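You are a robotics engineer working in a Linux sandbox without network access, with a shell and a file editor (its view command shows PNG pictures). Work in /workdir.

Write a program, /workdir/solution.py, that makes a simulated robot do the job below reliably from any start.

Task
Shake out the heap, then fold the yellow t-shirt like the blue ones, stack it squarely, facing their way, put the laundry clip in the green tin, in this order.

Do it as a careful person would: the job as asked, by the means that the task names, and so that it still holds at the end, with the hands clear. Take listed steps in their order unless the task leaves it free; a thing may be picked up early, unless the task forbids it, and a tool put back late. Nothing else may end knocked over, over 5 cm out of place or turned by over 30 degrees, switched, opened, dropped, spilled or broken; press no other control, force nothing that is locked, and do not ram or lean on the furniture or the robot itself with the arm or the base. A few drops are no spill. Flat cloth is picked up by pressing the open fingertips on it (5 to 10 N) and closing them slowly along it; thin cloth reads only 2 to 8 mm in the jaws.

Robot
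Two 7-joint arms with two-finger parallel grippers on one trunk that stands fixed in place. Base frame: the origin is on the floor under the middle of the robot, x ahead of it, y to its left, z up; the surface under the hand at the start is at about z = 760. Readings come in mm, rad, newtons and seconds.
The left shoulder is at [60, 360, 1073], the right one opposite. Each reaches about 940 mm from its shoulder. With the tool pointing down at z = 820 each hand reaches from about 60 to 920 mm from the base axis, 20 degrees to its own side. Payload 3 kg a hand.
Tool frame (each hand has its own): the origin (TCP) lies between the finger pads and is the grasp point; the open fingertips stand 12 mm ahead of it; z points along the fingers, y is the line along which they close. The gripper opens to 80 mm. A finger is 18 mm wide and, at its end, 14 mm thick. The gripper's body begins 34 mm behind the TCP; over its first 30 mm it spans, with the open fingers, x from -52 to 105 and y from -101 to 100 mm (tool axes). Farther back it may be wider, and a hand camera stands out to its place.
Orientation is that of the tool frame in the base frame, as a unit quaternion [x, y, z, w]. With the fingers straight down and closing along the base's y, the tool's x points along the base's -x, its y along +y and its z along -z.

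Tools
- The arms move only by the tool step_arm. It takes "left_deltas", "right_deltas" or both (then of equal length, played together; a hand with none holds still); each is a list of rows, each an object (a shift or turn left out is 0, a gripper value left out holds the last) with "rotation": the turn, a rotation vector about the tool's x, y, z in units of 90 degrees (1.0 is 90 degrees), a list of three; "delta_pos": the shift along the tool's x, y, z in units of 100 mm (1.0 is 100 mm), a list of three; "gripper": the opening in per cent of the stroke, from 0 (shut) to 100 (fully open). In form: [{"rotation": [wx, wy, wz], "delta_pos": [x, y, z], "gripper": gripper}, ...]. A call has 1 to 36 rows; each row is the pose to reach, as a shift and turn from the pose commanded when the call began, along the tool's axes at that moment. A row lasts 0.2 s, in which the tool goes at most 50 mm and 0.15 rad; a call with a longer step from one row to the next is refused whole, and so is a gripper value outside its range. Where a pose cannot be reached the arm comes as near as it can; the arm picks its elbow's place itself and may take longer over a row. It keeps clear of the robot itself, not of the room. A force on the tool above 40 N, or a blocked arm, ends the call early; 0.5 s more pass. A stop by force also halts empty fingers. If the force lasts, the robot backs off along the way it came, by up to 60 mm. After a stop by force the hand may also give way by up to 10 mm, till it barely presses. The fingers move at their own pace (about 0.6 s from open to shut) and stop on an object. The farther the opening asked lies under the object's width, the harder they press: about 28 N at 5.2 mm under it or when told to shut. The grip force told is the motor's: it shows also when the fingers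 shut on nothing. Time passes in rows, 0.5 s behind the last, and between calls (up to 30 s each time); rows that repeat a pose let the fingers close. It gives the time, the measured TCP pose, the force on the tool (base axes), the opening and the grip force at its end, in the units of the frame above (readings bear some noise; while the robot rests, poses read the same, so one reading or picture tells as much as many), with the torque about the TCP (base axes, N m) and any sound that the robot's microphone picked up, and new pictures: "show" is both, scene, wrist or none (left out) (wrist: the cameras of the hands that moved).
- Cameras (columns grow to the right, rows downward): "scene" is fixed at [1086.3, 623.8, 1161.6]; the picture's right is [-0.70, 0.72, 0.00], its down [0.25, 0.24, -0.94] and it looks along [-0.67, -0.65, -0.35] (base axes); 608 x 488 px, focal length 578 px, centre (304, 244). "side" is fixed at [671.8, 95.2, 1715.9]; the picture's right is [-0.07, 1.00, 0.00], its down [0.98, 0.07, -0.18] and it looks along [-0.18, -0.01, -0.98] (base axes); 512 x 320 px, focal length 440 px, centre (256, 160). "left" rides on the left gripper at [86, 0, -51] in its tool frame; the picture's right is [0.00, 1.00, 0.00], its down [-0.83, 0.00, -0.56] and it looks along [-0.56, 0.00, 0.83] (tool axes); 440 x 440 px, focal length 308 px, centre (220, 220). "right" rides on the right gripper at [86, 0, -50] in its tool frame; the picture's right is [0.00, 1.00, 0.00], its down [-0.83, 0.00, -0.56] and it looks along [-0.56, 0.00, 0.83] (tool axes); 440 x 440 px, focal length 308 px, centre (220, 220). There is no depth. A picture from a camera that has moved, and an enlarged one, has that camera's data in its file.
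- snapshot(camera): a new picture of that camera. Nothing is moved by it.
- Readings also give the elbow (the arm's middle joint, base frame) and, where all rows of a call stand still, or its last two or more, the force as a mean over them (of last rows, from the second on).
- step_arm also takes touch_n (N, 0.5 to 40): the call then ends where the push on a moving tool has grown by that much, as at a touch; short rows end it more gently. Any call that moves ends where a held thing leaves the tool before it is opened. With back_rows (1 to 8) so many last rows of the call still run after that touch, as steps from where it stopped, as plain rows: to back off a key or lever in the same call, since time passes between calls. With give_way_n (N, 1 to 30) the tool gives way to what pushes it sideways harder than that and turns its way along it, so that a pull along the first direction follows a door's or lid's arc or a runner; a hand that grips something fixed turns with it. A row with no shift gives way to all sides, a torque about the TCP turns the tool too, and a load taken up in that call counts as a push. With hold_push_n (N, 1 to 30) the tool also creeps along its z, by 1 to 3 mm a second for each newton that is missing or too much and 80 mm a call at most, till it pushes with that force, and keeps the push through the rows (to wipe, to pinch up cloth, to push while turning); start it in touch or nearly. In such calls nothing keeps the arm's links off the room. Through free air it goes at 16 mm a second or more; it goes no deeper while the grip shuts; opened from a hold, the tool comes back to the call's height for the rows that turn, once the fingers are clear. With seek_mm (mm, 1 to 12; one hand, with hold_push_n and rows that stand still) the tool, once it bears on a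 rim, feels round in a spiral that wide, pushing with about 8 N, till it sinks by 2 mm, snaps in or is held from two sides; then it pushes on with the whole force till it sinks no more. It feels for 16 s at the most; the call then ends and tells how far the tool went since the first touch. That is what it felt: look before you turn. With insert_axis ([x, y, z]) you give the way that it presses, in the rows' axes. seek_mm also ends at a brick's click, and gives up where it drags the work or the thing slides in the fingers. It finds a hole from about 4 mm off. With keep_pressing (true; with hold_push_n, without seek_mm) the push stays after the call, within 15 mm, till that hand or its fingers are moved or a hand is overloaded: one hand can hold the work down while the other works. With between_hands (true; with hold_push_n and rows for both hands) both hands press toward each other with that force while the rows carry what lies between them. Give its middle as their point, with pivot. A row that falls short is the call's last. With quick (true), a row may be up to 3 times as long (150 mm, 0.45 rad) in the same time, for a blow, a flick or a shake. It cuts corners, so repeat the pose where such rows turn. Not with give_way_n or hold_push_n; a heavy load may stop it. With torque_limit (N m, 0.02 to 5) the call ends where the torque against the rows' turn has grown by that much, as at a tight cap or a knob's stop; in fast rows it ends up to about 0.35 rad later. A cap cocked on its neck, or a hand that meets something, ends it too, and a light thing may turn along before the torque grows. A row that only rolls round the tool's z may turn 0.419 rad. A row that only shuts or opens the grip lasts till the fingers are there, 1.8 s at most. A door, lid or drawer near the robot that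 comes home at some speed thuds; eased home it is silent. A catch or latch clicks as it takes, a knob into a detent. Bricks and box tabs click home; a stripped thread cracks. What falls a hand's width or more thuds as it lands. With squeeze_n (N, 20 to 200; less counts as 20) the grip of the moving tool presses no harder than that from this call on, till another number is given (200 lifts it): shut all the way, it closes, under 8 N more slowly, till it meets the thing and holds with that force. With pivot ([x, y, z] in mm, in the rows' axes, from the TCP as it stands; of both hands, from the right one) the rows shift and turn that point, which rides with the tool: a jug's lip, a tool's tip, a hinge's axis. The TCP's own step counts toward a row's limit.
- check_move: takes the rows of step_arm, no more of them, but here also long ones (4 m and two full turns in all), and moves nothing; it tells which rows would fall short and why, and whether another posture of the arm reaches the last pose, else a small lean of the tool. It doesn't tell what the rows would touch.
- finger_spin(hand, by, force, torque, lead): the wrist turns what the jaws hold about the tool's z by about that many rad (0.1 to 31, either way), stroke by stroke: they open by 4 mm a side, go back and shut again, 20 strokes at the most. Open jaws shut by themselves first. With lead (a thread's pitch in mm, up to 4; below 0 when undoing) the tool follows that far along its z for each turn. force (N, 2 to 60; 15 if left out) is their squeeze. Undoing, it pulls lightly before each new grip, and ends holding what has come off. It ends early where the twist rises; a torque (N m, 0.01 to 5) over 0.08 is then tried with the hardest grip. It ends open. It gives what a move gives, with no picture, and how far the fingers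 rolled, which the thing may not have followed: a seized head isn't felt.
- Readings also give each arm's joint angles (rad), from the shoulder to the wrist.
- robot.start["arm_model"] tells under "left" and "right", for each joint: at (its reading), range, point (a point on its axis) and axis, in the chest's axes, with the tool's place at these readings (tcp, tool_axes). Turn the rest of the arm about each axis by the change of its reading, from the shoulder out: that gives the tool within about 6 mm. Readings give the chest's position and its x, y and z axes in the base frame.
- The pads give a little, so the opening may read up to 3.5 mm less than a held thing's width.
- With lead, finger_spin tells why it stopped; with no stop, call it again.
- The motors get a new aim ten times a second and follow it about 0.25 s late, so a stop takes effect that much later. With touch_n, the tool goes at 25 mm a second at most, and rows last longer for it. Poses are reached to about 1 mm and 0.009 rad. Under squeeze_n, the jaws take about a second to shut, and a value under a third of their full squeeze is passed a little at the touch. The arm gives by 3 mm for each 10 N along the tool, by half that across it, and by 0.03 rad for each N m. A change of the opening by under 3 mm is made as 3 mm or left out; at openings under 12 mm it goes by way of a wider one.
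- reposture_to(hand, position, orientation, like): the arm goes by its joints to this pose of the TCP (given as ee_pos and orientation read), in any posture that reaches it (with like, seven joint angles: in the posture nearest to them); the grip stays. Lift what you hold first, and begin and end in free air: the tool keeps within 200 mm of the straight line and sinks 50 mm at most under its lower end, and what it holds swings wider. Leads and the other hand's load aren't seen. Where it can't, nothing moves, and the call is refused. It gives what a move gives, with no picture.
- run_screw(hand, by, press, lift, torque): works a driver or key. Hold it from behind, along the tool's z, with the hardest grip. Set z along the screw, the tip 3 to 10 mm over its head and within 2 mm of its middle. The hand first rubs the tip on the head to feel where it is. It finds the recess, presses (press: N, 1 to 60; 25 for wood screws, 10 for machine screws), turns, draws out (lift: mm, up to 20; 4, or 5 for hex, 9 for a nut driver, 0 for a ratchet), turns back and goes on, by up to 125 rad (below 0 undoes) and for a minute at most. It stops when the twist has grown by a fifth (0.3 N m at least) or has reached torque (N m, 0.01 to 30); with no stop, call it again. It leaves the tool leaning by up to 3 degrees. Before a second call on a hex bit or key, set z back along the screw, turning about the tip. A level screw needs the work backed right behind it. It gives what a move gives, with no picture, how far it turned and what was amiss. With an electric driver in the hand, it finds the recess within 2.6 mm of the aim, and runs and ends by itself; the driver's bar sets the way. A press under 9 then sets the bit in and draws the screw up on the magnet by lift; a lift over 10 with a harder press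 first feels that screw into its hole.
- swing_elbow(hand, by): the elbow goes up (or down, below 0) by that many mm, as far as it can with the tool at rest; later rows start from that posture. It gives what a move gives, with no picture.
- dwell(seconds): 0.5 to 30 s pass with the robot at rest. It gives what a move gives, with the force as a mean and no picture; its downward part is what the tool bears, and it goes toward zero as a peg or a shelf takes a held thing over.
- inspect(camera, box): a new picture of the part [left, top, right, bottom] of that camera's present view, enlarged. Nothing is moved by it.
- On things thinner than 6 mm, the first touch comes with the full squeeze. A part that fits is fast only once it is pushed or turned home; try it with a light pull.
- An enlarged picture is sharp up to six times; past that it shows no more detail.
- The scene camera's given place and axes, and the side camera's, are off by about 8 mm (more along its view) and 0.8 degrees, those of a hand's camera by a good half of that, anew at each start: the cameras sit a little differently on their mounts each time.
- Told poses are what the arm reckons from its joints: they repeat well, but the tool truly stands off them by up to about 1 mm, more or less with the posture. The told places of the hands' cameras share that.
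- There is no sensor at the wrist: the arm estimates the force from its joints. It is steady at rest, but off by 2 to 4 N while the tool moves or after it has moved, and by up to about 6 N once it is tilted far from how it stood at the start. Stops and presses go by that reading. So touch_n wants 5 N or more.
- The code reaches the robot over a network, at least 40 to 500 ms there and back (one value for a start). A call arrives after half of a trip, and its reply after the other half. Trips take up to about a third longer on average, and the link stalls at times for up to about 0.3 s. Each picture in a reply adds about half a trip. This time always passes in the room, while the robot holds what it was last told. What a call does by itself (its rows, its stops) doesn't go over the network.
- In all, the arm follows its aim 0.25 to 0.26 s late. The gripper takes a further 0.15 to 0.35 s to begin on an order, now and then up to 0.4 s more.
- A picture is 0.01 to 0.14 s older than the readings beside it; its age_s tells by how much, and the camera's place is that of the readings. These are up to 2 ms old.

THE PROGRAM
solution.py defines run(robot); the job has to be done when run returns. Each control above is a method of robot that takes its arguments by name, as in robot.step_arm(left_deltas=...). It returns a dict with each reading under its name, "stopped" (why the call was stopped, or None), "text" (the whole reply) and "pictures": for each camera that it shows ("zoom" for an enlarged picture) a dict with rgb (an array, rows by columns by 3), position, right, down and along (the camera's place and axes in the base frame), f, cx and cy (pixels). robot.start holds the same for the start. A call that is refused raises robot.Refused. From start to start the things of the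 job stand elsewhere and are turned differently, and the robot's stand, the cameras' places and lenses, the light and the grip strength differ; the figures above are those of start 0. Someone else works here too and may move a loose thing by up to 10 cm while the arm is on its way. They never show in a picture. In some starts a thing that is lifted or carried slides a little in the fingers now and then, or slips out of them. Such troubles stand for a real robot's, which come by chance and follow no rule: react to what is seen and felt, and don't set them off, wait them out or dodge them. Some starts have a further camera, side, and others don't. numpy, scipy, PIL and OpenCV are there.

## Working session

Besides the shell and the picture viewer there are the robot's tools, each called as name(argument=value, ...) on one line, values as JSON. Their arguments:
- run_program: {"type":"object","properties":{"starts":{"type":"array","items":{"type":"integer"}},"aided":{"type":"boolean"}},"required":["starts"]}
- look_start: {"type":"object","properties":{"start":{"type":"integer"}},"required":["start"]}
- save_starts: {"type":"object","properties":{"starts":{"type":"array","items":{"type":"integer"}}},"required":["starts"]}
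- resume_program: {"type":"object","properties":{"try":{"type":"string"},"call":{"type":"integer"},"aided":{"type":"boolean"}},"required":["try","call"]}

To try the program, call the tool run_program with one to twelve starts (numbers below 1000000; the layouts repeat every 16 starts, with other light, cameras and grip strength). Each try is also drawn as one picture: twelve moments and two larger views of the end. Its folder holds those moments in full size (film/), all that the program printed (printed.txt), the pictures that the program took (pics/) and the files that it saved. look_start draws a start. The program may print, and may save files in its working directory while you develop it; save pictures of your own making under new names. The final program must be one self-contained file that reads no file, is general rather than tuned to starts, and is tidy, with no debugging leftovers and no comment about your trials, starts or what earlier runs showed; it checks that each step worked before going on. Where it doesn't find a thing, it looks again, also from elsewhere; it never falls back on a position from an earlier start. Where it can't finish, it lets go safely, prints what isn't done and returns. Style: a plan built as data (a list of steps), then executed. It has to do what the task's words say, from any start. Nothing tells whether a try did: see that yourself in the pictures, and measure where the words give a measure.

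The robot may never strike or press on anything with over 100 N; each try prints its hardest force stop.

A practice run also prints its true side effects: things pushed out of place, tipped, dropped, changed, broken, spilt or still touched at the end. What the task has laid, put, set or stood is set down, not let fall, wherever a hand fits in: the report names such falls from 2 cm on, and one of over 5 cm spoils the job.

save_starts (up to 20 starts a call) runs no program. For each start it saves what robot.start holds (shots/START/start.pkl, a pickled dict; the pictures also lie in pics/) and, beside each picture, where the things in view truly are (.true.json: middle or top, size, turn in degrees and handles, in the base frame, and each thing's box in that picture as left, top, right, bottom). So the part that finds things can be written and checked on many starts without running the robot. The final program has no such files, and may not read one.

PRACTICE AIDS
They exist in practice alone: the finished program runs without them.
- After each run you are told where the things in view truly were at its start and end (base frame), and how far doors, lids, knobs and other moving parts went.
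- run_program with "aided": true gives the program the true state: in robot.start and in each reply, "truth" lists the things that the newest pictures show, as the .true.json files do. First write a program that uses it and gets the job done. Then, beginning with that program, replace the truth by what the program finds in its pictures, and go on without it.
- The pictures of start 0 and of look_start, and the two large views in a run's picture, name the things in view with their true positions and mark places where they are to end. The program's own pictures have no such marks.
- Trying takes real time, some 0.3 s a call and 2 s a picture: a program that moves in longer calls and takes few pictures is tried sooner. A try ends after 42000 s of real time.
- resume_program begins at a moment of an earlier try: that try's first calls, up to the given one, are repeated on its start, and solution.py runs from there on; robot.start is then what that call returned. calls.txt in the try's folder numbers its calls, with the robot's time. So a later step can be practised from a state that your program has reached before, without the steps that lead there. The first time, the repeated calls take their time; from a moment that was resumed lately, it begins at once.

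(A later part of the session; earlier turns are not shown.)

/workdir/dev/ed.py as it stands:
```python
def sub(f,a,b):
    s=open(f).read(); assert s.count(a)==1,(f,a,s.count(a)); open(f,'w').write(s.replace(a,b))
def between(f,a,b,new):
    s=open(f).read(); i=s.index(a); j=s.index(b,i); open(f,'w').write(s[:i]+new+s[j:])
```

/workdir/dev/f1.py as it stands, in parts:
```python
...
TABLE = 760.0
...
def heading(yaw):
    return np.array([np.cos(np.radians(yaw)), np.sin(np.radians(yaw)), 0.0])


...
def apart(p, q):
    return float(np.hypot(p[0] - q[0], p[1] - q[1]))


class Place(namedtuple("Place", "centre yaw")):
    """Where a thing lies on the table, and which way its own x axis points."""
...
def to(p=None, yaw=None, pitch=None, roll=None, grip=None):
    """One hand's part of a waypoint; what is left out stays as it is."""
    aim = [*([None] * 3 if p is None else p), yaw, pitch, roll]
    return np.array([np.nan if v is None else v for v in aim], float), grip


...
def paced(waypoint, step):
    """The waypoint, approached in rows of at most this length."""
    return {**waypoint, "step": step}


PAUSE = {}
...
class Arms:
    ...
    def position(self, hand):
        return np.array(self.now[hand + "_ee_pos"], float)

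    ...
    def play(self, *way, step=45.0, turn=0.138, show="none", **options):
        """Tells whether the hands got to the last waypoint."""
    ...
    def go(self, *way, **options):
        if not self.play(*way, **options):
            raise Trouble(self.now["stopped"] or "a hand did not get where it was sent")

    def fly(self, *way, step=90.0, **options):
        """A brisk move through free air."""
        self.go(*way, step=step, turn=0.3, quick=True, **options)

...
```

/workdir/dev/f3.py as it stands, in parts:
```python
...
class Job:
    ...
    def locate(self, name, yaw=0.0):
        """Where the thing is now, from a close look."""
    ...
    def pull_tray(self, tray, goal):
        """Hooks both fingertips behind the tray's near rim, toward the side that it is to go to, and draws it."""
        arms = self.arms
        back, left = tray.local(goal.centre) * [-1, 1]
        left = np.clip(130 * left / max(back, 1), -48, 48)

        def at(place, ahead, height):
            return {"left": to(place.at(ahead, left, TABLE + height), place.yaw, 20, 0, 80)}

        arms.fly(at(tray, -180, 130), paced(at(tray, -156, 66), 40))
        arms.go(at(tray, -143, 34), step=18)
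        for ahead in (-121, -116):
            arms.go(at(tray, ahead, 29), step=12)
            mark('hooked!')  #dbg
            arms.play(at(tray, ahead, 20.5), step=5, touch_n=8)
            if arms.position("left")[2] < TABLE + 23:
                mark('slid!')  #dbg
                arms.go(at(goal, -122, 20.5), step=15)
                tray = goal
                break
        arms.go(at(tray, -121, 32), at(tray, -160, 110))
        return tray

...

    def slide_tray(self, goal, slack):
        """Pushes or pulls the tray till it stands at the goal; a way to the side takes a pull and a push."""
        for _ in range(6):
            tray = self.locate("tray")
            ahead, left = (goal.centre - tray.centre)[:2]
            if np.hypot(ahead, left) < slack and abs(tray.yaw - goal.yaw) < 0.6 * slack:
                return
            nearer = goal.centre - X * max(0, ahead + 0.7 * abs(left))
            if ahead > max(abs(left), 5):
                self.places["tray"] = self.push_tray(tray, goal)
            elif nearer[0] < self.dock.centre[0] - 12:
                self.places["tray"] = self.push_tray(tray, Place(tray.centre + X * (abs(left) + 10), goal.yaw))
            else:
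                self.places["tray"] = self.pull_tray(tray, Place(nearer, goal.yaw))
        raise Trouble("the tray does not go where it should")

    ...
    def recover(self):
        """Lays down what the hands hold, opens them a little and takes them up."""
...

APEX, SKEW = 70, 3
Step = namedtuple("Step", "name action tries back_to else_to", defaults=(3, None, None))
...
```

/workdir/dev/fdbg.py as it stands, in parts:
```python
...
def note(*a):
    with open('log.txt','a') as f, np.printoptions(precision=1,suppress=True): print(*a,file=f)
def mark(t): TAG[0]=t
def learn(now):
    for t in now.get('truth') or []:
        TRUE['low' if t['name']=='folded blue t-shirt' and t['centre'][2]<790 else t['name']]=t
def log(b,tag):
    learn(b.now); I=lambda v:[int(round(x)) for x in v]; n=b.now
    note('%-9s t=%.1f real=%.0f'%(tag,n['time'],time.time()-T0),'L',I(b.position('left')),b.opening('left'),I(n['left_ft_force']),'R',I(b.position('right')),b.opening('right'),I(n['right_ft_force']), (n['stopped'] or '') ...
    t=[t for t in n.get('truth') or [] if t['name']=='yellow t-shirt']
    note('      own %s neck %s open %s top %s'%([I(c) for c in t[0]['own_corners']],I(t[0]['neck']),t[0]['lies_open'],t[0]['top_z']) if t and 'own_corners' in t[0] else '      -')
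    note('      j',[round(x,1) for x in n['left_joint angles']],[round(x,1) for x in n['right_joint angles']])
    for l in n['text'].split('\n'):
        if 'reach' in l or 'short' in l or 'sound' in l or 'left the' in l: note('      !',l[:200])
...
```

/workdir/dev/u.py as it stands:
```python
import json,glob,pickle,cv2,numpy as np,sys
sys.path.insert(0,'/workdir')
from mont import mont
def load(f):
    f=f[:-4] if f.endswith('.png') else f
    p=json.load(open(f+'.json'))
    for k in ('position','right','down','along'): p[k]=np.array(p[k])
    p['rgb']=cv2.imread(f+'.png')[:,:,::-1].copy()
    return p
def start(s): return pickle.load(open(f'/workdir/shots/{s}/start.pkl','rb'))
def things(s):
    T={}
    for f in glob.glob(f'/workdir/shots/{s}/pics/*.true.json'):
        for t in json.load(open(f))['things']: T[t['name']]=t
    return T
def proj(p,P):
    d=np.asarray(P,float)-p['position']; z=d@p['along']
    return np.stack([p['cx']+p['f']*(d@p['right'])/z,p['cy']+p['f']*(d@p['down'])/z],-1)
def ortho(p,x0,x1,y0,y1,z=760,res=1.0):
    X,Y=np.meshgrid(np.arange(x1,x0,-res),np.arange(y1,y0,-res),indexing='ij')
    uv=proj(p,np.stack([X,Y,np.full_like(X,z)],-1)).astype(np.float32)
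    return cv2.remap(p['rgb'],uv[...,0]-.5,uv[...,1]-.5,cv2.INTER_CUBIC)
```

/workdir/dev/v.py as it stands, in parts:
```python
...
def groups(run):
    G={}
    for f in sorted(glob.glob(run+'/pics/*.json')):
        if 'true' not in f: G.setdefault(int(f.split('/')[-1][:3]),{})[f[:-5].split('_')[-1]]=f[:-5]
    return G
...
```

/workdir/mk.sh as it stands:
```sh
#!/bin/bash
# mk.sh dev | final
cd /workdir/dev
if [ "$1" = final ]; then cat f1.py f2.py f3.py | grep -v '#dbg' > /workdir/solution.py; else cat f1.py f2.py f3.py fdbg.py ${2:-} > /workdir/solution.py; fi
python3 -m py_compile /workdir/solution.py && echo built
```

run_program(starts=[0,6,15,11,14,2,4], aided=true)

```text
start 0: the program ran to its end; ended at 216 s after 102 calls; force stops 1, the hardest at 40 N; side effects: none; picture: runs/019_start0/film.png
truly, at the start (base frame, mm): yellow t-shirt middle [707.0, -97.0, 793.0], its own corners (two of the hem, then the upper outer ends) [[645.0, -97.0, 762.0], [700.0, -90.0, 761.0], [739.0, -191.0, 761.0], [664.0, -25.0, 761.0]], the middle of its top edge [796.0, -117.0, 762.0], 19% lying open; laundry clip middle [623.0, 158.0, 768.0], turned 70.0 degrees; tee tin top [616.0, 305.0, 764.0], turned -84.0 degrees; green tin middle [616.0, 305.0, 775.0], turned -84.0 degrees
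truly, at the end (base frame, mm): yellow t-shirt middle [707.0, -97.0, 793.0], its own corners (two of the hem, then the upper outer ends) [[645.0, -97.0, 762.0], [700.0, -90.0, 761.0], [739.0, -191.0, 761.0], [664.0, -25.0, 761.0]], the middle of its top edge [796.0, -117.0, 762.0], 19% lying open; laundry clip middle [632.0, 312.0, 772.0], turned 94.0 degrees; tee tin top [631.0, 310.0, 764.0], turned -84.0 degrees; green tin middle [631.0, 310.0, 775.0], turned -84.0 degrees; folded blue t-shirt middle [873.0, 212.0, 795.0], turned -74.0 degrees; folded blue t-shirt middle [880.0, 212.0, 774.0], turned -77.0 degrees; flat wooden tray middle [866.0, 207.0, 764.0], turned -75.0 degrees; shallow wicker basket middle [695.0, -467.0, 790.0], turned -93.0 degrees
truly, parts that move: wire bail turns from 0 (shut) to 115 (open) degrees: 0 at the start, 0 to 0 on the way, 0 at the end

start 6: the program ran to its end; ended at 194 s after 105 calls; force stops 0; side effects: none; picture: runs/019_start6/film.png
truly, at the start (base frame, mm): yellow t-shirt middle [707.0, -97.0, 793.0], its own corners (two of the hem, then the upper outer ends) [[645.0, -97.0, 762.0], [700.0, -90.0, 761.0], [739.0, -191.0, 761.0], [664.0, -25.0, 761.0]], the middle of its top edge [796.0, -117.0, 762.0], 19% lying open; laundry clip middle [628.0, 133.0, 768.0], turned 81.0 degrees; tee tin top [626.0, 349.0, 764.0], turned -83.0 degrees; green tin middle [626.0, 349.0, 775.0], turned -83.0 degrees; cup of rice middle [940.0, -230.0, 786.0], turned 0.0 degrees; walnut middle [898.0, -359.0, 783.0], turned -150.0 degrees; shallow wicker basket middle [691.0, -488.0, 790.0], turned -90.0 degrees; folded blue t-shirt middle [840.0, 168.0, 795.0], turned -98.0 degrees; walnut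 middle [898.0, -401.0, 783.0], turned -30.0 degrees; nut bowl middle [910.0, -380.0, 781.0], turned 0.0 degrees; folded blue t-shirt middle [849.0, 153.0, 774.0], turned -101.0 degrees; walnut middle [934.0, -380.0, 783.0], turned 90.0 degrees; flat wooden tray middle [846.0, 164.0, 764.0], turned -99.0 degrees
truly, at the end (base frame, mm): yellow t-shirt middle [707.0, -97.0, 793.0], its own corners (two of the hem, then the upper outer ends) [[645.0, -97.0, 762.0], [700.0, -90.0, 761.0], [739.0, -191.0, 761.0], [664.0, -25.0, 761.0]], the middle of its top edge [796.0, -117.0, 762.0], 19% lying open; laundry clip middle [634.0, 356.0, 772.0], turned 95.0 degrees; tee tin top [633.0, 353.0, 764.0], turned -82.0 degrees; green tin middle [633.0, 353.0, 775.0], turned -82.0 degrees; shallow wicker basket middle [691.0, -488.0, 790.0], turned -90.0 degrees; folded blue t-shirt middle [852.0, 178.0, 795.0], turned -98.0 degrees; flat wooden tray middle [838.0, 179.0, 764.0], turned -99.0 degrees; folded blue t-shirt middle [854.0, 165.0, 774.0], turned -100.0 degrees
truly, parts that move: nutcracker lever turns from -7 (shut) to 100 (open) degrees: 100 at the start, 100 to 100 on the way, 100 at the end; wire bail turns from 0 (shut) to 115 (open) degrees: 0 at the start, 0 to 0 on the way, 0 at the end

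start 15: the program ran to its end; ended at 198 s after 91 calls; force stops 1, the hardest at 40 N; side effects: none; picture: runs/019_start15/film.png
truly, at the start (base frame, mm): yellow t-shirt middle [707.0, -97.0, 793.0], its own corners (two of the hem, then the upper outer ends) [[645.0, -97.0, 762.0], [700.0, -90.0, 761.0], [739.0, -191.0, 761.0], [664.0, -25.0, 761.0]], the middle of its top edge [796.0, -117.0, 762.0], 19% lying open; laundry clip middle [600.0, 171.0, 768.0], turned -88.0 degrees; tee tin top [671.0, 296.0, 764.0], turned -100.0 degrees; green tin middle [671.0, 296.0, 775.0], turned -100.0 degrees; cup of rice middle [940.0, -230.0, 786.0], turned 0.0 degrees; walnut middle [898.0, -359.0, 783.0], turned -150.0 degrees; shallow wicker basket middle [682.0, -474.0, 790.0], turned -92.0 degrees; nut bowl middle [910.0, -380.0, 781.0], turned 0.0 degrees; walnut middle [898.0, -401.0, 783.0], turned -30.0 degrees; walnut middle [934.0, -380.0, 783.0], turned 90.0 degrees
truly, at the end (base frame, mm): yellow t-shirt middle [707.0, -97.0, 793.0], its own corners (two of the hem, then the upper outer ends) [[645.0, -97.0, 762.0], [700.0, -90.0, 761.0], [739.0, -191.0, 761.0], [664.0, -25.0, 761.0]], the middle of its top edge [796.0, -117.0, 762.0], 19% lying open; laundry clip middle [670.0, 307.0, 772.0], turned -96.0 degrees; tee tin top [666.0, 301.0, 764.0], turned -99.0 degrees; green tin middle [666.0, 301.0, 775.0], turned -99.0 degrees; folded blue t-shirt middle [887.0, 193.0, 795.0], turned -81.0 degrees; flat wooden tray middle [877.0, 190.0, 764.0], turned -81.0 degrees; folded blue t-shirt middle [891.0, 193.0, 774.0], turned -83.0 degrees; shallow wicker basket middle [682.0, -474.0, 790.0], turned -92.0 degrees
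truly, parts that move: wire bail turns from 0 (shut) to 115 (open) degrees: 0 at the start, 0 to 0 on the way, 0 at the end

start 11: the program ran to its end; ended at 169 s after 86 calls; force stops 2, the hardest at 40 N; side effects: none; picture: runs/019_start11/film.png
truly, at the start (base frame, mm): yellow t-shirt middle [703.0, -3.0, 793.0], its own corners (two of the hem, then the upper outer ends) [[765.0, -3.0, 762.0], [710.0, -10.0, 761.0], [671.0, 91.0, 761.0], [746.0, -75.0, 761.0]], the middle of its top edge [614.0, 17.0, 762.0], 20% lying open; laundry clip middle [649.0, 250.0, 768.0], turned -60.0 degrees; tee tin top [636.0, 411.0, 764.0], turned -86.0 degrees; green tin middle [636.0, 411.0, 775.0], turned -86.0 degrees; shallow wicker basket middle [700.0, -382.0, 790.0], turned -90.0 degrees
truly, at the end (base frame, mm): yellow t-shirt middle [703.0, -3.0, 793.0], its own corners (two of the hem, then the upper outer ends) [[765.0, -3.0, 762.0], [710.0, -10.0, 761.0], [671.0, 91.0, 761.0], [746.0, -75.0, 761.0]], the middle of its top edge [614.0, 17.0, 762.0], 20% lying open; laundry clip middle [640.0, 422.0, 772.0], turned -83.0 degrees; tee tin top [638.0, 417.0, 764.0], turned -86.0 degrees; green tin middle [638.0, 417.0, 775.0], turned -86.0 degrees; folded blue t-shirt middle [843.0, 299.0, 795.0], turned -85.0 degrees; flat wooden tray middle [829.0, 297.0, 764.0], turned -86.0 degrees; folded blue t-shirt middle [847.0, 296.0, 774.0], turned -87.0 degrees; shallow wicker basket middle [700.0, -382.0, 790.0], turned -90.0 degrees
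Not done: slide the pile back (stopped in row 11 (left hand): the force on the tool passed its limit at 40 N (the readings are from after the stop); the commanded pose is now the measured one)

start 14: the program ran to its end; ended at 188 s after 83 calls; force stops 2, the hardest at 40 N; side effects: tee tray was pushed out of place; picture: runs/019_start14/film.png
truly, at the start (base frame, mm): yellow t-shirt middle [703.0, -3.0, 793.0], its own corners (two of the hem, then the upper outer ends) [[765.0, -3.0, 762.0], [710.0, -10.0, 761.0], [671.0, 91.0, 761.0], [746.0, -75.0, 761.0]], the middle of its top edge [614.0, 17.0, 762.0], 20% lying open; laundry clip middle [624.0, 270.0, 768.0], turned 92.0 degrees; tee tin top [619.0, 437.0, 764.0], turned -88.0 degrees; shallow wicker basket middle [694.0, -363.0, 790.0], turned -86.0 degrees; green tin middle [619.0, 437.0, 775.0], turned -88.0 degrees; cup of rice middle [940.0, -130.0, 786.0], turned 0.0 degrees; walnut middle [898.0, -259.0, 783.0], turned -150.0 degrees
truly, at the end (base frame, mm): yellow t-shirt middle [703.0, -3.0, 793.0], its own corners (two of the hem, then the upper outer ends) [[765.0, -3.0, 762.0], [710.0, -10.0, 761.0], [671.0, 91.0, 761.0], [746.0, -75.0, 761.0]], the middle of its top edge [614.0, 17.0, 762.0], 20% lying open; laundry clip middle [612.0, 442.0, 772.0], turned 103.0 degrees; tee tin top [614.0, 438.0, 764.0], turned -81.0 degrees; green tin middle [614.0, 438.0, 775.0], turned -81.0 degrees; folded blue t-shirt middle [809.0, 290.0, 795.0], turned -80.0 degrees; folded blue t-shirt middle [814.0, 290.0, 774.0], turned -82.0 degrees; flat wooden tray middle [799.0, 286.0, 764.0], turned -81.0 degrees; shallow wicker basket middle [694.0, -363.0,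 790.0], turned -86.0 degrees
Not done: slide the pile back (stopped in row 10 (left hand): the force on the tool passed its limit at 40 N (the readings are from after the stop); the commanded pose is now the measured one)

start 2: the program ran to its end; ended at 176 s after 76 calls; force stops 1, the hardest at 40 N; side effects: none; picture: runs/019_start2/film.png
truly, at the start (base frame, mm): yellow t-shirt middle [703.0, 97.0, 793.0], its own corners (two of the hem, then the upper outer ends) [[765.0, 97.0, 762.0], [710.0, 90.0, 761.0], [671.0, 191.0, 761.0], [746.0, 25.0, 761.0]], the middle of its top edge [614.0, 117.0, 762.0], 20% lying open; laundry clip middle [600.0, 375.0, 768.0], turned 159.0 degrees; tee tin top [632.0, 501.0, 764.0], turned -82.0 degrees; green tin middle [632.0, 501.0, 775.0], turned -82.0 degrees
truly, at the end (base frame, mm): yellow t-shirt middle [703.0, 56.0, 791.0], its own corners (two of the hem, then the upper outer ends) [[769.0, 70.0, 762.0], [714.0, 66.0, 761.0], [659.0, 141.0, 762.0], [752.0, -1.0, 761.0]], the middle of its top edge [614.0, 85.0, 762.0], 18% lying open; laundry clip middle [632.0, 509.0, 772.0], turned 96.0 degrees; tee tin top [633.0, 506.0, 764.0], turned -82.0 degrees; green tin middle [633.0, 506.0, 775.0], turned -82.0 degrees; shallow wicker basket middle [689.0, -286.0, 790.0], turned -87.0 degrees; folded blue t-shirt middle [861.0, 360.0, 795.0], turned -97.0 degrees; flat wooden tray middle [852.0, 359.0, 764.0], turned -97.0 degrees; folded blue t-shirt middle [864.0, 347.0, 774.0], turned -99.0 degrees

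start 4: the program ran to its end; ended at 201 s after 88 calls; force stops 0; side effects: none; picture: runs/019_start4/film.png
truly, at the start (base frame, mm): yellow t-shirt middle [703.0, 147.0, 793.0], its own corners (two of the hem, then the upper outer ends) [[765.0, 147.0, 762.0], [710.0, 140.0, 761.0], [671.0, 241.0, 761.0], [746.0, 75.0, 761.0]], the middle of its top edge [614.0, 167.0, 762.0], 20% lying open; laundry clip middle [599.0, 377.0, 768.0], turned 18.0 degrees; tee tin top [625.0, 527.0, 764.0], turned -99.0 degrees; green tin middle [625.0, 527.0, 775.0], turned -99.0 degrees; shallow wicker basket middle [681.0, -227.0, 790.0], turned -90.0 degrees
truly, at the end (base frame, mm): yellow t-shirt middle [705.0, 96.0, 792.0], its own corners (two of the hem, then the upper outer ends) [[769.0, 111.0, 762.0], [715.0, 105.0, 761.0], [665.0, 182.0, 761.0], [754.0, 39.0, 761.0]], the middle of its top edge [614.0, 122.0, 762.0], 18% lying open; laundry clip middle [619.0, 537.0, 772.0], turned -96.0 degrees; tee tin top [619.0, 532.0, 764.0], turned -99.0 degrees; green tin middle [619.0, 532.0, 775.0], turned -99.0 degrees; folded blue t-shirt middle [829.0, 418.0, 795.0], turned -90.0 degrees; shallow wicker basket middle [681.0, -227.0, 790.0], turned -90.0 degrees; flat wooden tray middle [820.0, 416.0, 764.0], turned -90.0 degrees; folded blue t-shirt middle [832.0, 410.0, 774.0], turned -92.0 degrees
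truly, parts that move: nutcracker lever turns from -7 (shut) to 100 (open) degrees: 100 at the start, 100 to 100 on the way, 100 at the end
```

```bash
cd /workdir/dev; cat > tl.py <<'E'
import sys,re
run=sys.argv[1]
for s in sys.argv[2:]:
    print('==',s); out=[]
    for l in open(f'/workdir/runs/{run}_start{s}/log.txt'):
        m=re.match(r'\s+seen (tray|pile) \[ *([-\d.]+) +([-\d.]+) *\] ([-\d.]+) err \[ *([-\d.]+) +([-\d.]+) *\] ([-\d.]+)',l)
        if m: out.append('%s(%.0f,%.0f,%.0f|e %.0f,%.0f,%.0f)'%(m.group(1)[0].upper(),*map(float,m.groups()[1:]))); continue
        m=re.match(r'(hooked|slid|pushed|\.p\w+_tray FAIL)( FAIL)?\s+t=([\d.]+).*? L (\[.*?\]) \S+ (\[.*?\]).*?(row \d+|$)',l.rstrip())
        if m: out.append(' '.join(x.replace(' ','') for x in m.groups() if x)); continue
        if l.startswith('STEP') and ('pile' in l or 'shirt' in l): out.append('\n  #')
        if l.startswith('low'): out.append(l.strip())
    print(re.sub(r'(\n  # )+','\n  # ',' '.join(out)+' '))
E
python3 tl.py 019 0 6 15 11 14 2 4
```

```text
== 0
T(876,186,14|e 2,8,-0) 
  # T(876,178,14|e 2,-0,-0) hooked FAIL 47.0 [747,197,789] [-2,2,1] row2 hooked FAIL 49.4 [752,198,789] [-3,1,2] row2 T(878,178,14|e 4,-0,-0) hooked 57.9 [749,197,781] [-2,0,0] slid 61.2 [626,316,781] [1,-1,2] T(758,266,4|e 2,1,0) 
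  # T(758,266,4|e 2,1,0) hooked 97.7 [638,253,780] [-1,-1,0] slid 99.4 [584,234,782] [1,0,1] T(708,260,10|e 2,-1,0) 
  # P(718,258,11|e 1,-6,0) low [724.0, 264.0, 774.0] 
  # T(708,260,10|e 2,-1,0) pushed 138.7 [719,201,776] [-3,-1,0] T(854,276,14|e 4,-0,1) hooked 148.0 [748,200,780] [-2,0,1] slid 150.5 [684,112,782] [2,2,2] T(791,202,14|e 2,-2,0) pushed FAIL 157.5 [640,212,776] [-2,0,2] row6 
  # T(795,204,14|e 3,0,-0) pushed 165.1 [719,202,774] [-2,-1,0] T(868,218,14|e 4,0,-0) hooked 173.6 [763,141,781] [-1,-1,-1] slid 175.1 [739,112,782] [1,1,3] T(847,202,14|e 2,-0,-0) pushed 182.3 [718,201,776] [-3,-1,0] T(870,206,14|e 4,-0,-0) 
== 6
T(838,155,-10|e -8,-9,-0) 
  # T(848,157,-10|e 2,-7,-1) hooked FAIL 43.1 [737,226,788] [1,1,-1] row2 hooked FAIL 45.0 [743,225,789] [-2,0,-1] row2 T(850,157,-10|e 4,-7,-1) hooked 52.2 [739,224,781] [1,0,-1] slid 54.8 [623,317,782] [4,-3,2] T(746,248,-2|e 4,-5,-0) hooked 63.4 [627,299,781] [1,0,-2] slid 64.6 [599,317,784] [3,-1,4] T(730,256,0|e 4,-7,0) hooked 71.8 [609,304,780] [2,0,-1] slid 72.8 [588,317,783] [2,1,4] T(717,264,0|e 3,-6,-1) pushed 79.2 [604,217,776] [0,2,-2] T(750,266,5|e 6,-6,-0) 
  # T(750,264,5|e 6,-8,-0) hooked 105.5 [629,255,781] [1,-1,-2] slid 107.0 [579,240,782] [5,1,2] T(704,272,9|e 4,3,-0) 
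  # P(715,264,10|e 0,-7,1) low [720.0, 271.0, 774.0] 
  # T(706,262,8|e 6,-7,-1) pushed 148.6 [700,229,777] [0,3,-1] T(856,253,-2|e 3,-11,-0) hooked 156.4 [733,209,781] [2,2,-1] slid 158.7 [660,128,781] [5,0,-1] T(786,179,-2|e 6,-8,-1) pushed 165.3 [699,229,776] [1,1,-4] T(842,171,-10|e 4,-8,-1) 
== 15
T(885,162,8|e -2,-6,0) 
  # T(893,162,7|e 6,-6,-1) hooked FAIL 47.6 [767,195,790] [0,0,0] row2 hooked FAIL 50.2 [772,195,790] [0,-1,0] row2 T(893,162,7|e 6,-6,-1) hooked 59.1 [766,194,780] [-2,0,0] slid 62.7 [623,318,781] [1,-1,1] T(756,260,4|e 4,-5,0) 
  # T(756,260,4|e 4,-5,0) hooked 99.0 [635,261,780] [0,1,-1] slid 100.9 [577,247,782] [1,0,0] T(706,256,9|e 4,-6,-0) 
  # P(716,257,12|e -2,-7,1) low [721.0, 264.0, 774.0] 
  # T(706,256,9|e 4,-6,-0) pushed FAIL 136.1 [642,236,777] [-1,0,0] row13 
  # T(784,256,9|e -0,-6,-0) pushed 145.1 [730,193,775] [-6,0,7] T(871,260,10|e 6,-8,0) hooked 153.8 [759,192,780] [-1,-1,2] slid 156.4 [690,96,782] [1,0,1] T(804,176,11|e 4,-5,0) pushed 164.7 [729,192,776] [-3,0,0] T(881,186,9|e 4,-4,-0) 
== 11
T(842,316,4|e 1,0,0) 
  # T(846,316,5|e 5,0,1) hooked FAIL 64.2 [729,267,790] [1,1,1] row2 hooked FAIL 66.3 [734,268,791] [0,0,3] row2 T(846,316,4|e 4,0,0) hooked FAIL 74.5 [728,267,784] [1,0,0] row2 hooked FAIL 76.6 [734,267,789] [0,-1,1] row2 T(846,316,4|e 4,0,0) hooked 85.2 [728,267,780] [0,0,1] slid 88.2 [590,199,781] [3,2,2] T(707,278,9|e 4,0,1) hooked 96.0 [596,212,780] [0,0,1] slid 97.1 [583,192,782] [4,1,2] T(699,274,10|e 3,1,1) 
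  # P(713,274,10|e -0,-4,0) low [716.0, 278.0, 774.0] 
  # T(701,272,9|e 5,-1,-0) pushed FAIL 131.6 [612,257,777] [0,0,-1] row10 
  # T(757,284,7|e 2,0,0) pushed FAIL 140.1 [686,275,776] [0,0,0] row11 
== 14
T(839,330,5|e -3,10,-0) 
  # T(845,322,5|e 3,2,-0) hooked FAIL 68.4 [727,272,790] [-1,-1,0] row2 hooked FAIL 71.0 [732,271,790] [1,-1,-2] row2 T(845,324,5|e 3,4,-0) hooked FAIL 81.8 [728,272,782] [-2,-1,0] row2 slid 85.2 [579,198,781] [1,3,7] T(694,282,10|e 2,3,0) pushed 93.7 [575,276,775] [-1,0,0] T(722,284,10|e 0,2,0) hooked 103.2 [612,215,780] [-1,0,0] slid 104.8 [580,192,782] [1,-1,1] T(694,272,10|e -0,2,0) 
  # P(705,272,11|e -1,-3,-0) low [711.0, 275.0, 774.0] 
  # T(696,272,10|e 2,2,0) pushed FAIL 149.1 [600,250,777] [-1,0,-1] row10 
  # T(744,284,9|e 2,2,1) pushed FAIL 157.5 [652,259,776] [0,-2,0] row10 
== 2
T(868,382,-6|e 0,3,-0) 
  # T(868,382,-6|e 0,3,-0) hooked FAIL 75.0 [743,348,789] [-2,-2,-3] row2 hooked 77.5 [748,347,782] [-2,-1,-1] slid 81.5 [588,192,780] [1,2,0] T(700,276,10|e -1,2,-0) 
  # P(712,276,11|e -1,-6,1) low [720.0, 281.0, 774.0] 
  # T(700,274,10|e -1,0,-0) pushed 122.3 [717,356,776] [-3,1,-2] T(854,290,-7|e -0,1,-0) hooked 131.1 [740,353,781] [0,0,-2] slid 133.7 [676,443,782] [-1,-1,-2] T(788,366,-9|e 0,3,0) pushed FAIL 142.0 [704,348,776] [-3,1,-2] row10 
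  # T(852,362,-7|e 0,3,-0) 
== 4
T(824,434,0|e -5,-2,0) 
  # T(830,434,0|e 1,-2,0) hooked FAIL 88.2 [709,386,789] [-1,0,0] row2 hooked FAIL 90.7 [714,386,789] [-2,1,1] row2 T(832,432,0|e 3,-4,0) hooked 99.6 [710,384,780] [-1,0,1] slid 103.2 [584,254,781] [3,2,1] T(699,334,10|e 2,-2,-0) 
  # P(704,337,10|e -3,-5,-0) low [712.0, 342.0, 774.0] 
  # T(699,334,9|e 2,-2,-1) pushed 145.1 [675,384,777] [-2,0,-1] T(822,356,0|e 2,0,0) hooked 155.1 [702,404,781] [-1,1,1] slid 157.4 [646,481,781] [3,-3,0] T(765,412,-4|e 0,-2,-1) pushed 166.8 [674,385,776] [-2,1,0] T(822,414,0|e 2,-2,0) 
```

```bash
cd /workdir/dev; python3 - <<'E'
from ed import *
f='f3.py'
between(f,'        arms.go(at(tray, -143, 34), step=18)','    def slide_tray','''        arms.go(paced(at(tray, -143, 32), 18), at(tray, -113, 28), PAUSE, at(tray, -122, 28), step=12)
        mark('hooked!')  #dbg
        arms.play(at(tray, -122, 20.5), step=5, touch_n=8)
        if arms.position("left")[2] < TABLE + 23:
            mark('slid!')  #dbg
            arms.go(at(goal, -122, 20.5), step=15)
            tray = goal
        arms.go(at(tray, -121, 32), at(tray, -160, 110))
        return tray

    def push_tray(self, tray, distance, yaw):
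        """Pushes the tray ahead with both fingertips against its near wall, turning it to the yaw on the way."""
        goal = Place(tray.centre + distance * heading((tray.yaw + yaw) / 2), yaw)
        left = np.clip(-170 * (yaw - tray.yaw) / distance, -50, 50)

        def at(place, ahead, height):
            return {"left": to(place.at(ahead, left, TABLE + height), place.yaw, PP, 0, 80)}

        self.arms.fly(at(tray, -170, 130), paced(at(tray, -164, 55), 40))
        mark('pushed!')  #dbg
        self.arms.go(paced(at(tray, -162, PH), 13), at(tray, -147, PH), at(goal, -147, PH), step=PS)
        self.arms.go(at(goal, -162, 22), at(goal, -175, 110))
        return goal

''')
sub(f,'self.push_tray(tray, goal)\n','self.push_tray(tray, ahead, goal.yaw)\n')
sub(f,'self.push_tray(tray, Place(tray.centre + X * (abs(left) + 10), goal.yaw))','self.push_tray(tray, abs(left) + 10, goal.yaw)')
sub(f,'APEX, SKEW = 70, 3','APEX, SKEW, PP, PH, PS = 70, 3, 0, 16.5, 15')
E
cat > x2.py <<'E'

def setup(job):
    learn(job.arms.now); s=job.arms.now
    job.k=int(s['left_ee_pos'][0]*10)+int(s['right_ee_pos'][0]*10)
def cycles(self):
    global PP,PH,PS
    V=[(6,18.5,15),(0,16.5,15),(0,14.5,15),(-4,16.5,15),(6,16.5,6),(0,18,15)]
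    for i in range(10):
        PP,PH,PS=V[(i+self.k)%6]
        t=self.locate('tray')
        if t.centre[0]>760: self.places['tray']=self.pull_tray(t,Place(np.array([715,275,0.]),4)); t=self.locate('tray')
        try: g=self.push_tray(t,130,t.yaw+(-10,6)[i%2]); self.places['tray']=g; r='ok'
        except Trouble as e: r=str(e)[:18]; self.recover(); g=None
        a=self.arms.position('left')
        t2=self.locate('tray'); note('RES',(PP,PH,PS),r,'moved %.0f'%apart(t.centre,t2.centre),g and (t2.centre-g.centre)[:2],g and round(t2.yaw-g.yaw))
PLAN=PLAN[:3]+[Step('cycles',cycles,1)]
E
cd ..; ./mk.sh dev x2.py
```

```text
built
```

run_program(starts=[0,6,9,15,11], aided=true)

```text
start 0: the program ran to its end; ended at 242 s after 115 calls; force stops 5, the hardest at 40 N; side effects: tee tin was pushed out of place; tee tray was pushed out of place; picture: runs/020_start0/film.png
truly, at the start (base frame, mm): yellow t-shirt middle [707.0, -97.0, 793.0], its own corners (two of the hem, then the upper outer ends) [[645.0, -97.0, 762.0], [700.0, -90.0, 761.0], [739.0, -191.0, 761.0], [664.0, -25.0, 761.0]], the middle of its top edge [796.0, -117.0, 762.0], 19% lying open; laundry clip middle [623.0, 158.0, 768.0], turned 70.0 degrees; tee tin top [616.0, 305.0, 764.0], turned -84.0 degrees; green tin middle [616.0, 305.0, 775.0], turned -84.0 degrees
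truly, at the end (base frame, mm): yellow t-shirt middle [707.0, -97.0, 793.0], its own corners (two of the hem, then the upper outer ends) [[645.0, -97.0, 762.0], [700.0, -90.0, 761.0], [739.0, -191.0, 761.0], [664.0, -25.0, 761.0]], the middle of its top edge [796.0, -117.0, 762.0], 19% lying open; laundry clip middle [644.0, 659.0, 768.0], turned 178.0 degrees; tee tin top [615.0, 530.0, 764.0], turned -84.0 degrees; folded blue t-shirt middle [860.0, 279.0, 795.0], turned -85.0 degrees; flat wooden tray middle [847.0, 278.0, 764.0], turned -84.0 degrees; folded blue t-shirt middle [868.0, 277.0, 774.0], turned -86.0 degrees; green tin middle [615.0, 530.0, 775.0], turned -84.0 degrees; shallow wicker basket middle [695.0, -467.0, 790.0], turned -93.0 degrees

start 6: the program ran to its end; ended at 228 s after 127 calls; force stops 5, the hardest at 40 N; side effects: tee tin was pushed out of place; tee tray was pushed out of place; picture: runs/020_start6/film.png
truly, at the start (base frame, mm): yellow t-shirt middle [707.0, -97.0, 793.0], its own corners (two of the hem, then the upper outer ends) [[645.0, -97.0, 762.0], [700.0, -90.0, 761.0], [739.0, -191.0, 761.0], [664.0, -25.0, 761.0]], the middle of its top edge [796.0, -117.0, 762.0], 19% lying open; laundry clip middle [628.0, 133.0, 768.0], turned 81.0 degrees; tee tin top [626.0, 349.0, 764.0], turned -83.0 degrees; green tin middle [626.0, 349.0, 775.0], turned -83.0 degrees; cup of rice middle [940.0, -230.0, 786.0], turned 0.0 degrees; walnut middle [898.0, -359.0, 783.0], turned -150.0 degrees; shallow wicker basket middle [691.0, -488.0, 790.0], turned -90.0 degrees; folded blue t-shirt middle [840.0, 168.0, 795.0], turned -98.0 degrees; walnut middle [898.0, -401.0, 783.0], turned -30.0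 degrees; nut bowl middle [910.0, -380.0, 781.0], turned 0.0 degrees; folded blue t-shirt middle [849.0, 153.0, 774.0], turned -101.0 degrees; walnut middle [934.0, -380.0, 783.0], turned 90.0 degrees; flat wooden tray middle [846.0, 164.0, 764.0], turned -99.0 degrees
truly, at the end (base frame, mm): yellow t-shirt middle [707.0, -97.0, 793.0], its own corners (two of the hem, then the upper outer ends) [[645.0, -97.0, 762.0], [700.0, -90.0, 761.0], [739.0, -191.0, 761.0], [664.0, -25.0, 761.0]], the middle of its top edge [796.0, -117.0, 762.0], 19% lying open; laundry clip middle [640.0, 659.0, 768.0], turned 177.0 degrees; folded blue t-shirt middle [747.0, 284.0, 795.0], turned -85.0 degrees; flat wooden tray middle [732.0, 283.0, 764.0], turned -86.0 degrees; folded blue t-shirt middle [755.0, 282.0, 774.0], turned -87.0 degrees; green tin middle [616.0, 529.0, 775.0], turned -82.0 degrees; shallow wicker basket middle [691.0, -488.0, 790.0], turned -90.0 degrees

start 9: the program ran to its end; ended at 273 s after 127 calls; force stops 3, the hardest at 40 N; side effects: tee tray was pushed out of place; tee tin was pushed out of place; picture: runs/020_start9/film.png
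truly, at the start (base frame, mm): yellow t-shirt middle [703.0, -103.0, 793.0], its own corners (two of the hem, then the upper outer ends) [[765.0, -103.0, 762.0], [710.0, -110.0, 761.0], [671.0, -9.0, 761.0], [746.0, -175.0, 761.0]], the middle of its top edge [614.0, -83.0, 762.0], 20% lying open; laundry clip middle [600.0, 187.0, 768.0], turned -81.0 degrees; tee tin top [621.0, 321.0, 764.0], turned -96.0 degrees; green tin middle [621.0, 321.0, 775.0], turned -96.0 degrees; cup of rice middle [940.0, -230.0, 786.0], turned 0.0 degrees; walnut middle [898.0, -359.0, 783.0], turned -150.0 degrees; shallow wicker basket middle [694.0, -465.0, 790.0], turned -87.0 degrees; nut bowl middle [910.0, -380.0, 781.0], turned 0.0 degrees; walnut middle [898.0, -401.0, 783.0], turned -30.0 degrees; walnut middle [934.0, -380.0, 783.0], turned 90.0 degrees
truly, at the end (base frame, mm): yellow t-shirt middle [703.0, -103.0, 793.0], its own corners (two of the hem, then the upper outer ends) [[765.0, -103.0, 762.0], [710.0, -110.0, 761.0], [671.0, -9.0, 761.0], [746.0, -175.0, 761.0]], the middle of its top edge [614.0, -83.0, 762.0], 20% lying open; laundry clip middle [632.0, 659.0, 768.0], turned 0.0 degrees; tee tin top [631.0, 530.0, 764.0], turned -95.0 degrees; green tin middle [631.0, 530.0, 775.0], turned -95.0 degrees; folded blue t-shirt middle [831.0, 293.0, 795.0], turned -84.0 degrees; shallow wicker basket middle [694.0, -465.0, 790.0], turned -87.0 degrees; flat wooden tray middle [818.0, 290.0, 764.0], turned -82.0 degrees; folded blue t-shirt middle [838.0, 291.0, 774.0], turned -85.0 degrees

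start 15: the program ran to its end; ended at 254 s after 121 calls; force stops 3, the hardest at 40 N; side effects: tee tray was pushed out of place; tee tin was pushed out of place; picture: runs/020_start15/film.png
truly, at the start (base frame, mm): yellow t-shirt middle [707.0, -97.0, 793.0], its own corners (two of the hem, then the upper outer ends) [[645.0, -97.0, 762.0], [700.0, -90.0, 761.0], [739.0, -191.0, 761.0], [664.0, -25.0, 761.0]], the middle of its top edge [796.0, -117.0, 762.0], 19% lying open; laundry clip middle [600.0, 171.0, 768.0], turned -88.0 degrees; tee tin top [671.0, 296.0, 764.0], turned -100.0 degrees; green tin middle [671.0, 296.0, 775.0], turned -100.0 degrees; cup of rice middle [940.0, -230.0, 786.0], turned 0.0 degrees; walnut middle [898.0, -359.0, 783.0], turned -150.0 degrees; shallow wicker basket middle [682.0, -474.0, 790.0], turned -92.0 degrees; nut bowl middle [910.0, -380.0, 781.0], turned 0.0 degrees; walnut middle [898.0, -401.0, 783.0], turned -30.0 degrees; walnut middle [934.0, -380.0, 783.0], turned 90.0 degrees
truly, at the end (base frame, mm): yellow t-shirt middle [707.0, -97.0, 793.0], its own corners (two of the hem, then the upper outer ends) [[645.0, -97.0, 762.0], [700.0, -90.0, 761.0], [739.0, -191.0, 761.0], [664.0, -25.0, 761.0]], the middle of its top edge [796.0, -117.0, 762.0], 19% lying open; laundry clip middle [641.0, 661.0, 768.0], turned -1.0 degrees; folded blue t-shirt middle [861.0, 295.0, 795.0], turned -79.0 degrees; flat wooden tray middle [849.0, 294.0, 764.0], turned -80.0 degrees; folded blue t-shirt middle [868.0, 297.0, 774.0], turned -81.0 degrees; green tin middle [681.0, 529.0, 775.0], turned -100.0 degrees; shallow wicker basket middle [682.0, -474.0, 790.0], turned -92.0 degrees

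start 11: the program ran to its end; ended at 222 s after 115 calls; force stops 4, the hardest at 40 N; side effects: tee tin was pushed out of place; picture: runs/020_start11/film.png
truly, at the start (base frame, mm): yellow t-shirt middle [703.0, -3.0, 793.0], its own corners (two of the hem, then the upper outer ends) [[765.0, -3.0, 762.0], [710.0, -10.0, 761.0], [671.0, 91.0, 761.0], [746.0, -75.0, 761.0]], the middle of its top edge [614.0, 17.0, 762.0], 20% lying open; laundry clip middle [649.0, 250.0, 768.0], turned -60.0 degrees; tee tin top [636.0, 411.0, 764.0], turned -86.0 degrees; green tin middle [636.0, 411.0, 775.0], turned -86.0 degrees; shallow wicker basket middle [700.0, -382.0, 790.0], turned -90.0 degrees
truly, at the end (base frame, mm): yellow t-shirt middle [703.0, -3.0, 793.0], its own corners (two of the hem, then the upper outer ends) [[765.0, -3.0, 762.0], [710.0, -10.0, 761.0], [671.0, 91.0, 761.0], [746.0, -75.0, 761.0]], the middle of its top edge [614.0, 17.0, 762.0], 20% lying open; laundry clip middle [645.0, 662.0, 768.0], turned 0.0 degrees; tee tin top [632.0, 530.0, 764.0], turned -86.0 degrees; green tin middle [632.0, 530.0, 775.0], turned -86.0 degrees; shallow wicker basket middle [700.0, -382.0, 790.0], turned -90.0 degrees; folded blue t-shirt middle [848.0, 296.0, 795.0], turned -83.0 degrees; flat wooden tray middle [835.0, 296.0, 764.0], turned -81.0 degrees; folded blue t-shirt middle [856.0, 296.0, 774.0], turned -85.0 degrees
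```

```bash
cd /workdir; grep -h ^RES runs/020_start*/log.txt | sort | sed 's/RES //; s/stopped in //' | awk '{printf "%s | ", $0} NR%3==0{print ""}'; echo; grep -h -E "^hooked" runs/020_start*/log.txt | awk '{print $2=="FAIL"}' | sort | uniq -c; grep -h -E "^slid" runs/020_start*/log.txt | grep -c FAIL; cd dev; python3 v.py 020 pushed left 5 1.2 0
```

```text
(-4, 16.5, 15) ok moved 128 [-2. -2.] 0 | (-4, 16.5, 15) ok moved 130 [ 0. -2.] 0 | (-4, 16.5, 15) ok moved 130 [ 0. -2.] 0 | 
(-4, 16.5, 15) ok moved 130 [ 0. -2.] 0 | (-4, 16.5, 15) row 10  moved 58 None None | (-4, 16.5, 15) row 11  moved 70 None None | 
(-4, 16.5, 15) row 11  moved 74 None None | (-4, 16.5, 15) row 7 ( moved 16 None None | (0, 14.5, 15) ok moved 128 [-2.  0.] 0 | 
(0, 14.5, 15) ok moved 130 [ 0. -4.] -1 | (0, 14.5, 15) ok moved 130 [0. 0.] -1 | (0, 14.5, 15) ok moved 130 [0. 0.] 0 | 
(0, 14.5, 15) ok moved 132 [ 0. 12.] 0 | (0, 14.5, 15) row 10  moved 54 None None | (0, 14.5, 15) row 7 ( moved 2 None None | 
(0, 16.5, 15) ok moved 130 [ 0. -4.] 0 | (0, 16.5, 15) ok moved 131 [ 0. -8.] -1 | (0, 16.5, 15) ok moved 132 [ 2. -2.] 0 | 
(0, 16.5, 15) ok moved 132 [ 2. -4.] 0 | (0, 16.5, 15) row 10  moved 60 None None | (0, 16.5, 15) row 10  moved 62 None None | 
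(0, 16.5, 15) row 13  moved 115 None None | (0, 16.5, 15) row 13  moved 92 None None | (0, 18, 15) ok moved 130 [0. 0.] 0 | 
(0, 18, 15) ok moved 130 [0. 0.] 0 | (0, 18, 15) ok moved 130 [0. 2.] 0 | (0, 18, 15) ok moved 132 [ 2. -2.] 0 | 
(0, 18, 15) ok moved 132 [ 2. -2.] 0 | (0, 18, 15) row 10  moved 56 None None | (0, 18, 15) row 7 ( moved 20 None None | 
(0, 18, 15) row 7 ( moved 20 None None | (0, 18, 15) row 9 ( moved 40 None None | (6, 16.5, 6) ok moved 130 [ 0. -2.] 0 | 
(6, 16.5, 6) ok moved 130 [0. 0.] 0 | (6, 16.5, 6) ok moved 132 [ 2. -2.] 0 | (6, 16.5, 6) ok moved 132 [2. 0.] 0 | 
(6, 16.5, 6) ok moved 132 [2. 4.] 0 | (6, 16.5, 6) ok moved 132 [2. 4.] 0 | (6, 16.5, 6) row 10  moved 14 None None | 
(6, 16.5, 6) row 27  moved 114 None None | (6, 16.5, 6) row 8 ( moved 2 None None | (6, 18.5, 15) ok moved 130 [0. 0.] 0 | 
(6, 18.5, 15) ok moved 131 [0. 8.] 0 | (6, 18.5, 15) ok moved 132 [ 2. -2.] -1 | (6, 18.5, 15) ok moved 132 [ 2. -2.] 0 | 
(6, 18.5, 15) ok moved 132 [2. 4.] 0 | (6, 18.5, 15) ok moved 134 [4. 4.] 0 | (6, 18.5, 15) row 13  moved 100 None None | 
(6, 18.5, 15) row 13  moved 110 None None | (6, 18.5, 15) row 9 ( moved 44 None None | 
     45 0
0
10
```

View /workdir/pics/a.png

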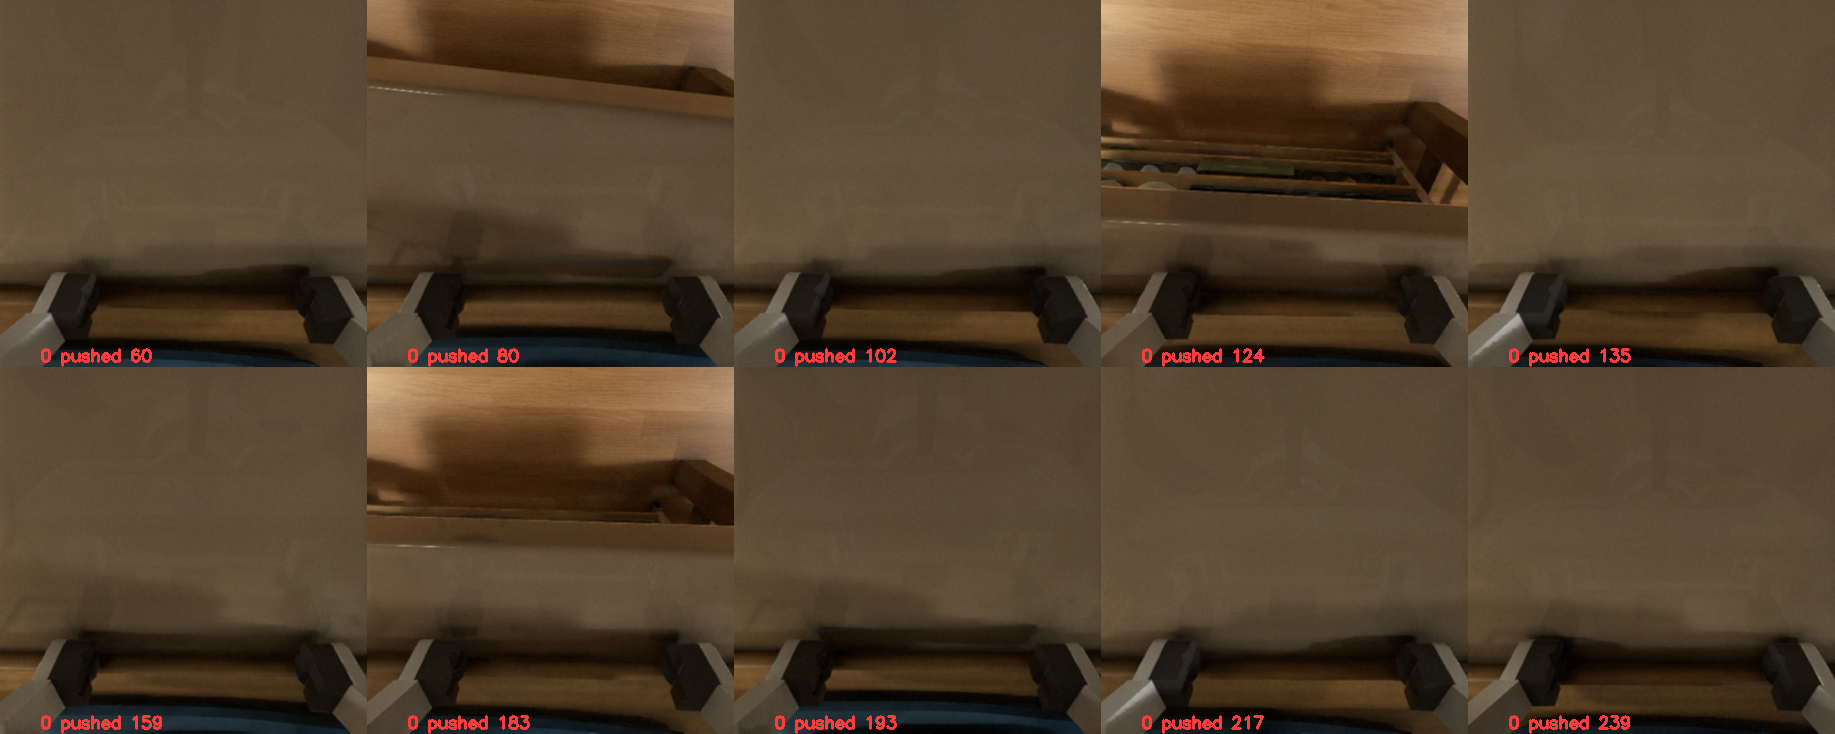

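```bash
cd /workdir; for s in 0 6 9 15 11; do grep -E "^pushed FAIL" runs/020_start$s/log.txt | sed -E 's/real=[0-9]+ //; s/ R \[.*stopped/ stopped/' | cut -c12-75 | paste - - ; done; grep -m1 "^TROUBLE\|! stopped" runs/020_start0/log.txt; grep -h "sound" runs/020_start*/log.txt | sort | uniq -c | head
```

```text
 t=80.2 L [619, 253, 779] 79.8 [-1, 0, 1] stopped in row 9 (left	 t=123.6 L [575, 259, 775] 79.8 [0, 0, 0] stopped in row 7 (left
 t=159.2 L [692, 258, 777] 79.8 [-2, 0, 2] stopped in row 27 (le	 t=182.7 L [594, 281, 778] 79.8 [-1, -1, 0] stopped in row 7 (le
 t=193.4 L [706, 253, 779] 79.8 [-2, -1, 0] stopped in row 13 (l	
 t=69.4 L [626, 245, 774] 79.9 [0, 2, -4] stopped in row 10 (lef	 t=87.7 L [650, 282, 777] 79.9 [1, 0, -4] stopped in row 11 (lef
 t=167.3 L [674, 285, 777] 79.9 [1, 1, -3] stopped in row 13 (le	 t=206.9 L [655, 289, 776] 79.9 [0, 1, -2] stopped in row 11 (le
 t=225.4 L [589, 256, 776] 79.9 [1, 1, -3] stopped in row 10 (le	
 t=106.6 L [632, 283, 778] 80.0 [0, -1, -1] stopped in row 10 (l	 t=151.8 L [636, 286, 777] 80.0 [1, -2, -1] stopped in row 10 (l
 t=269.0 L [675, 261, 778] 80.0 [-1, -1, -2] stopped in row 13 (	
 t=80.2 L [576, 253, 775] 79.8 [-1, 0, 0] stopped in row 8 (left	 t=183.0 L [635, 286, 776] 79.8 [0, -1, 0] stopped in row 10 (le
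 t=229.0 L [615, 286, 778] 79.8 [-1, 0, -1] stopped in row 9 (le	
 t=73.3 L [594, 269, 777] 79.4 [0, 0, 1] stopped in row 7 (left 	 t=103.4 L [638, 268, 778] 79.4 [1, 0, 0] stopped in row 10 (lef
 t=143.5 L [591, 263, 777] 79.4 [0, 0, 0] stopped in row 7 (left	 t=217.9 L [694, 266, 777] 79.4 [-2, 0, 1] stopped in row 13 (le
```

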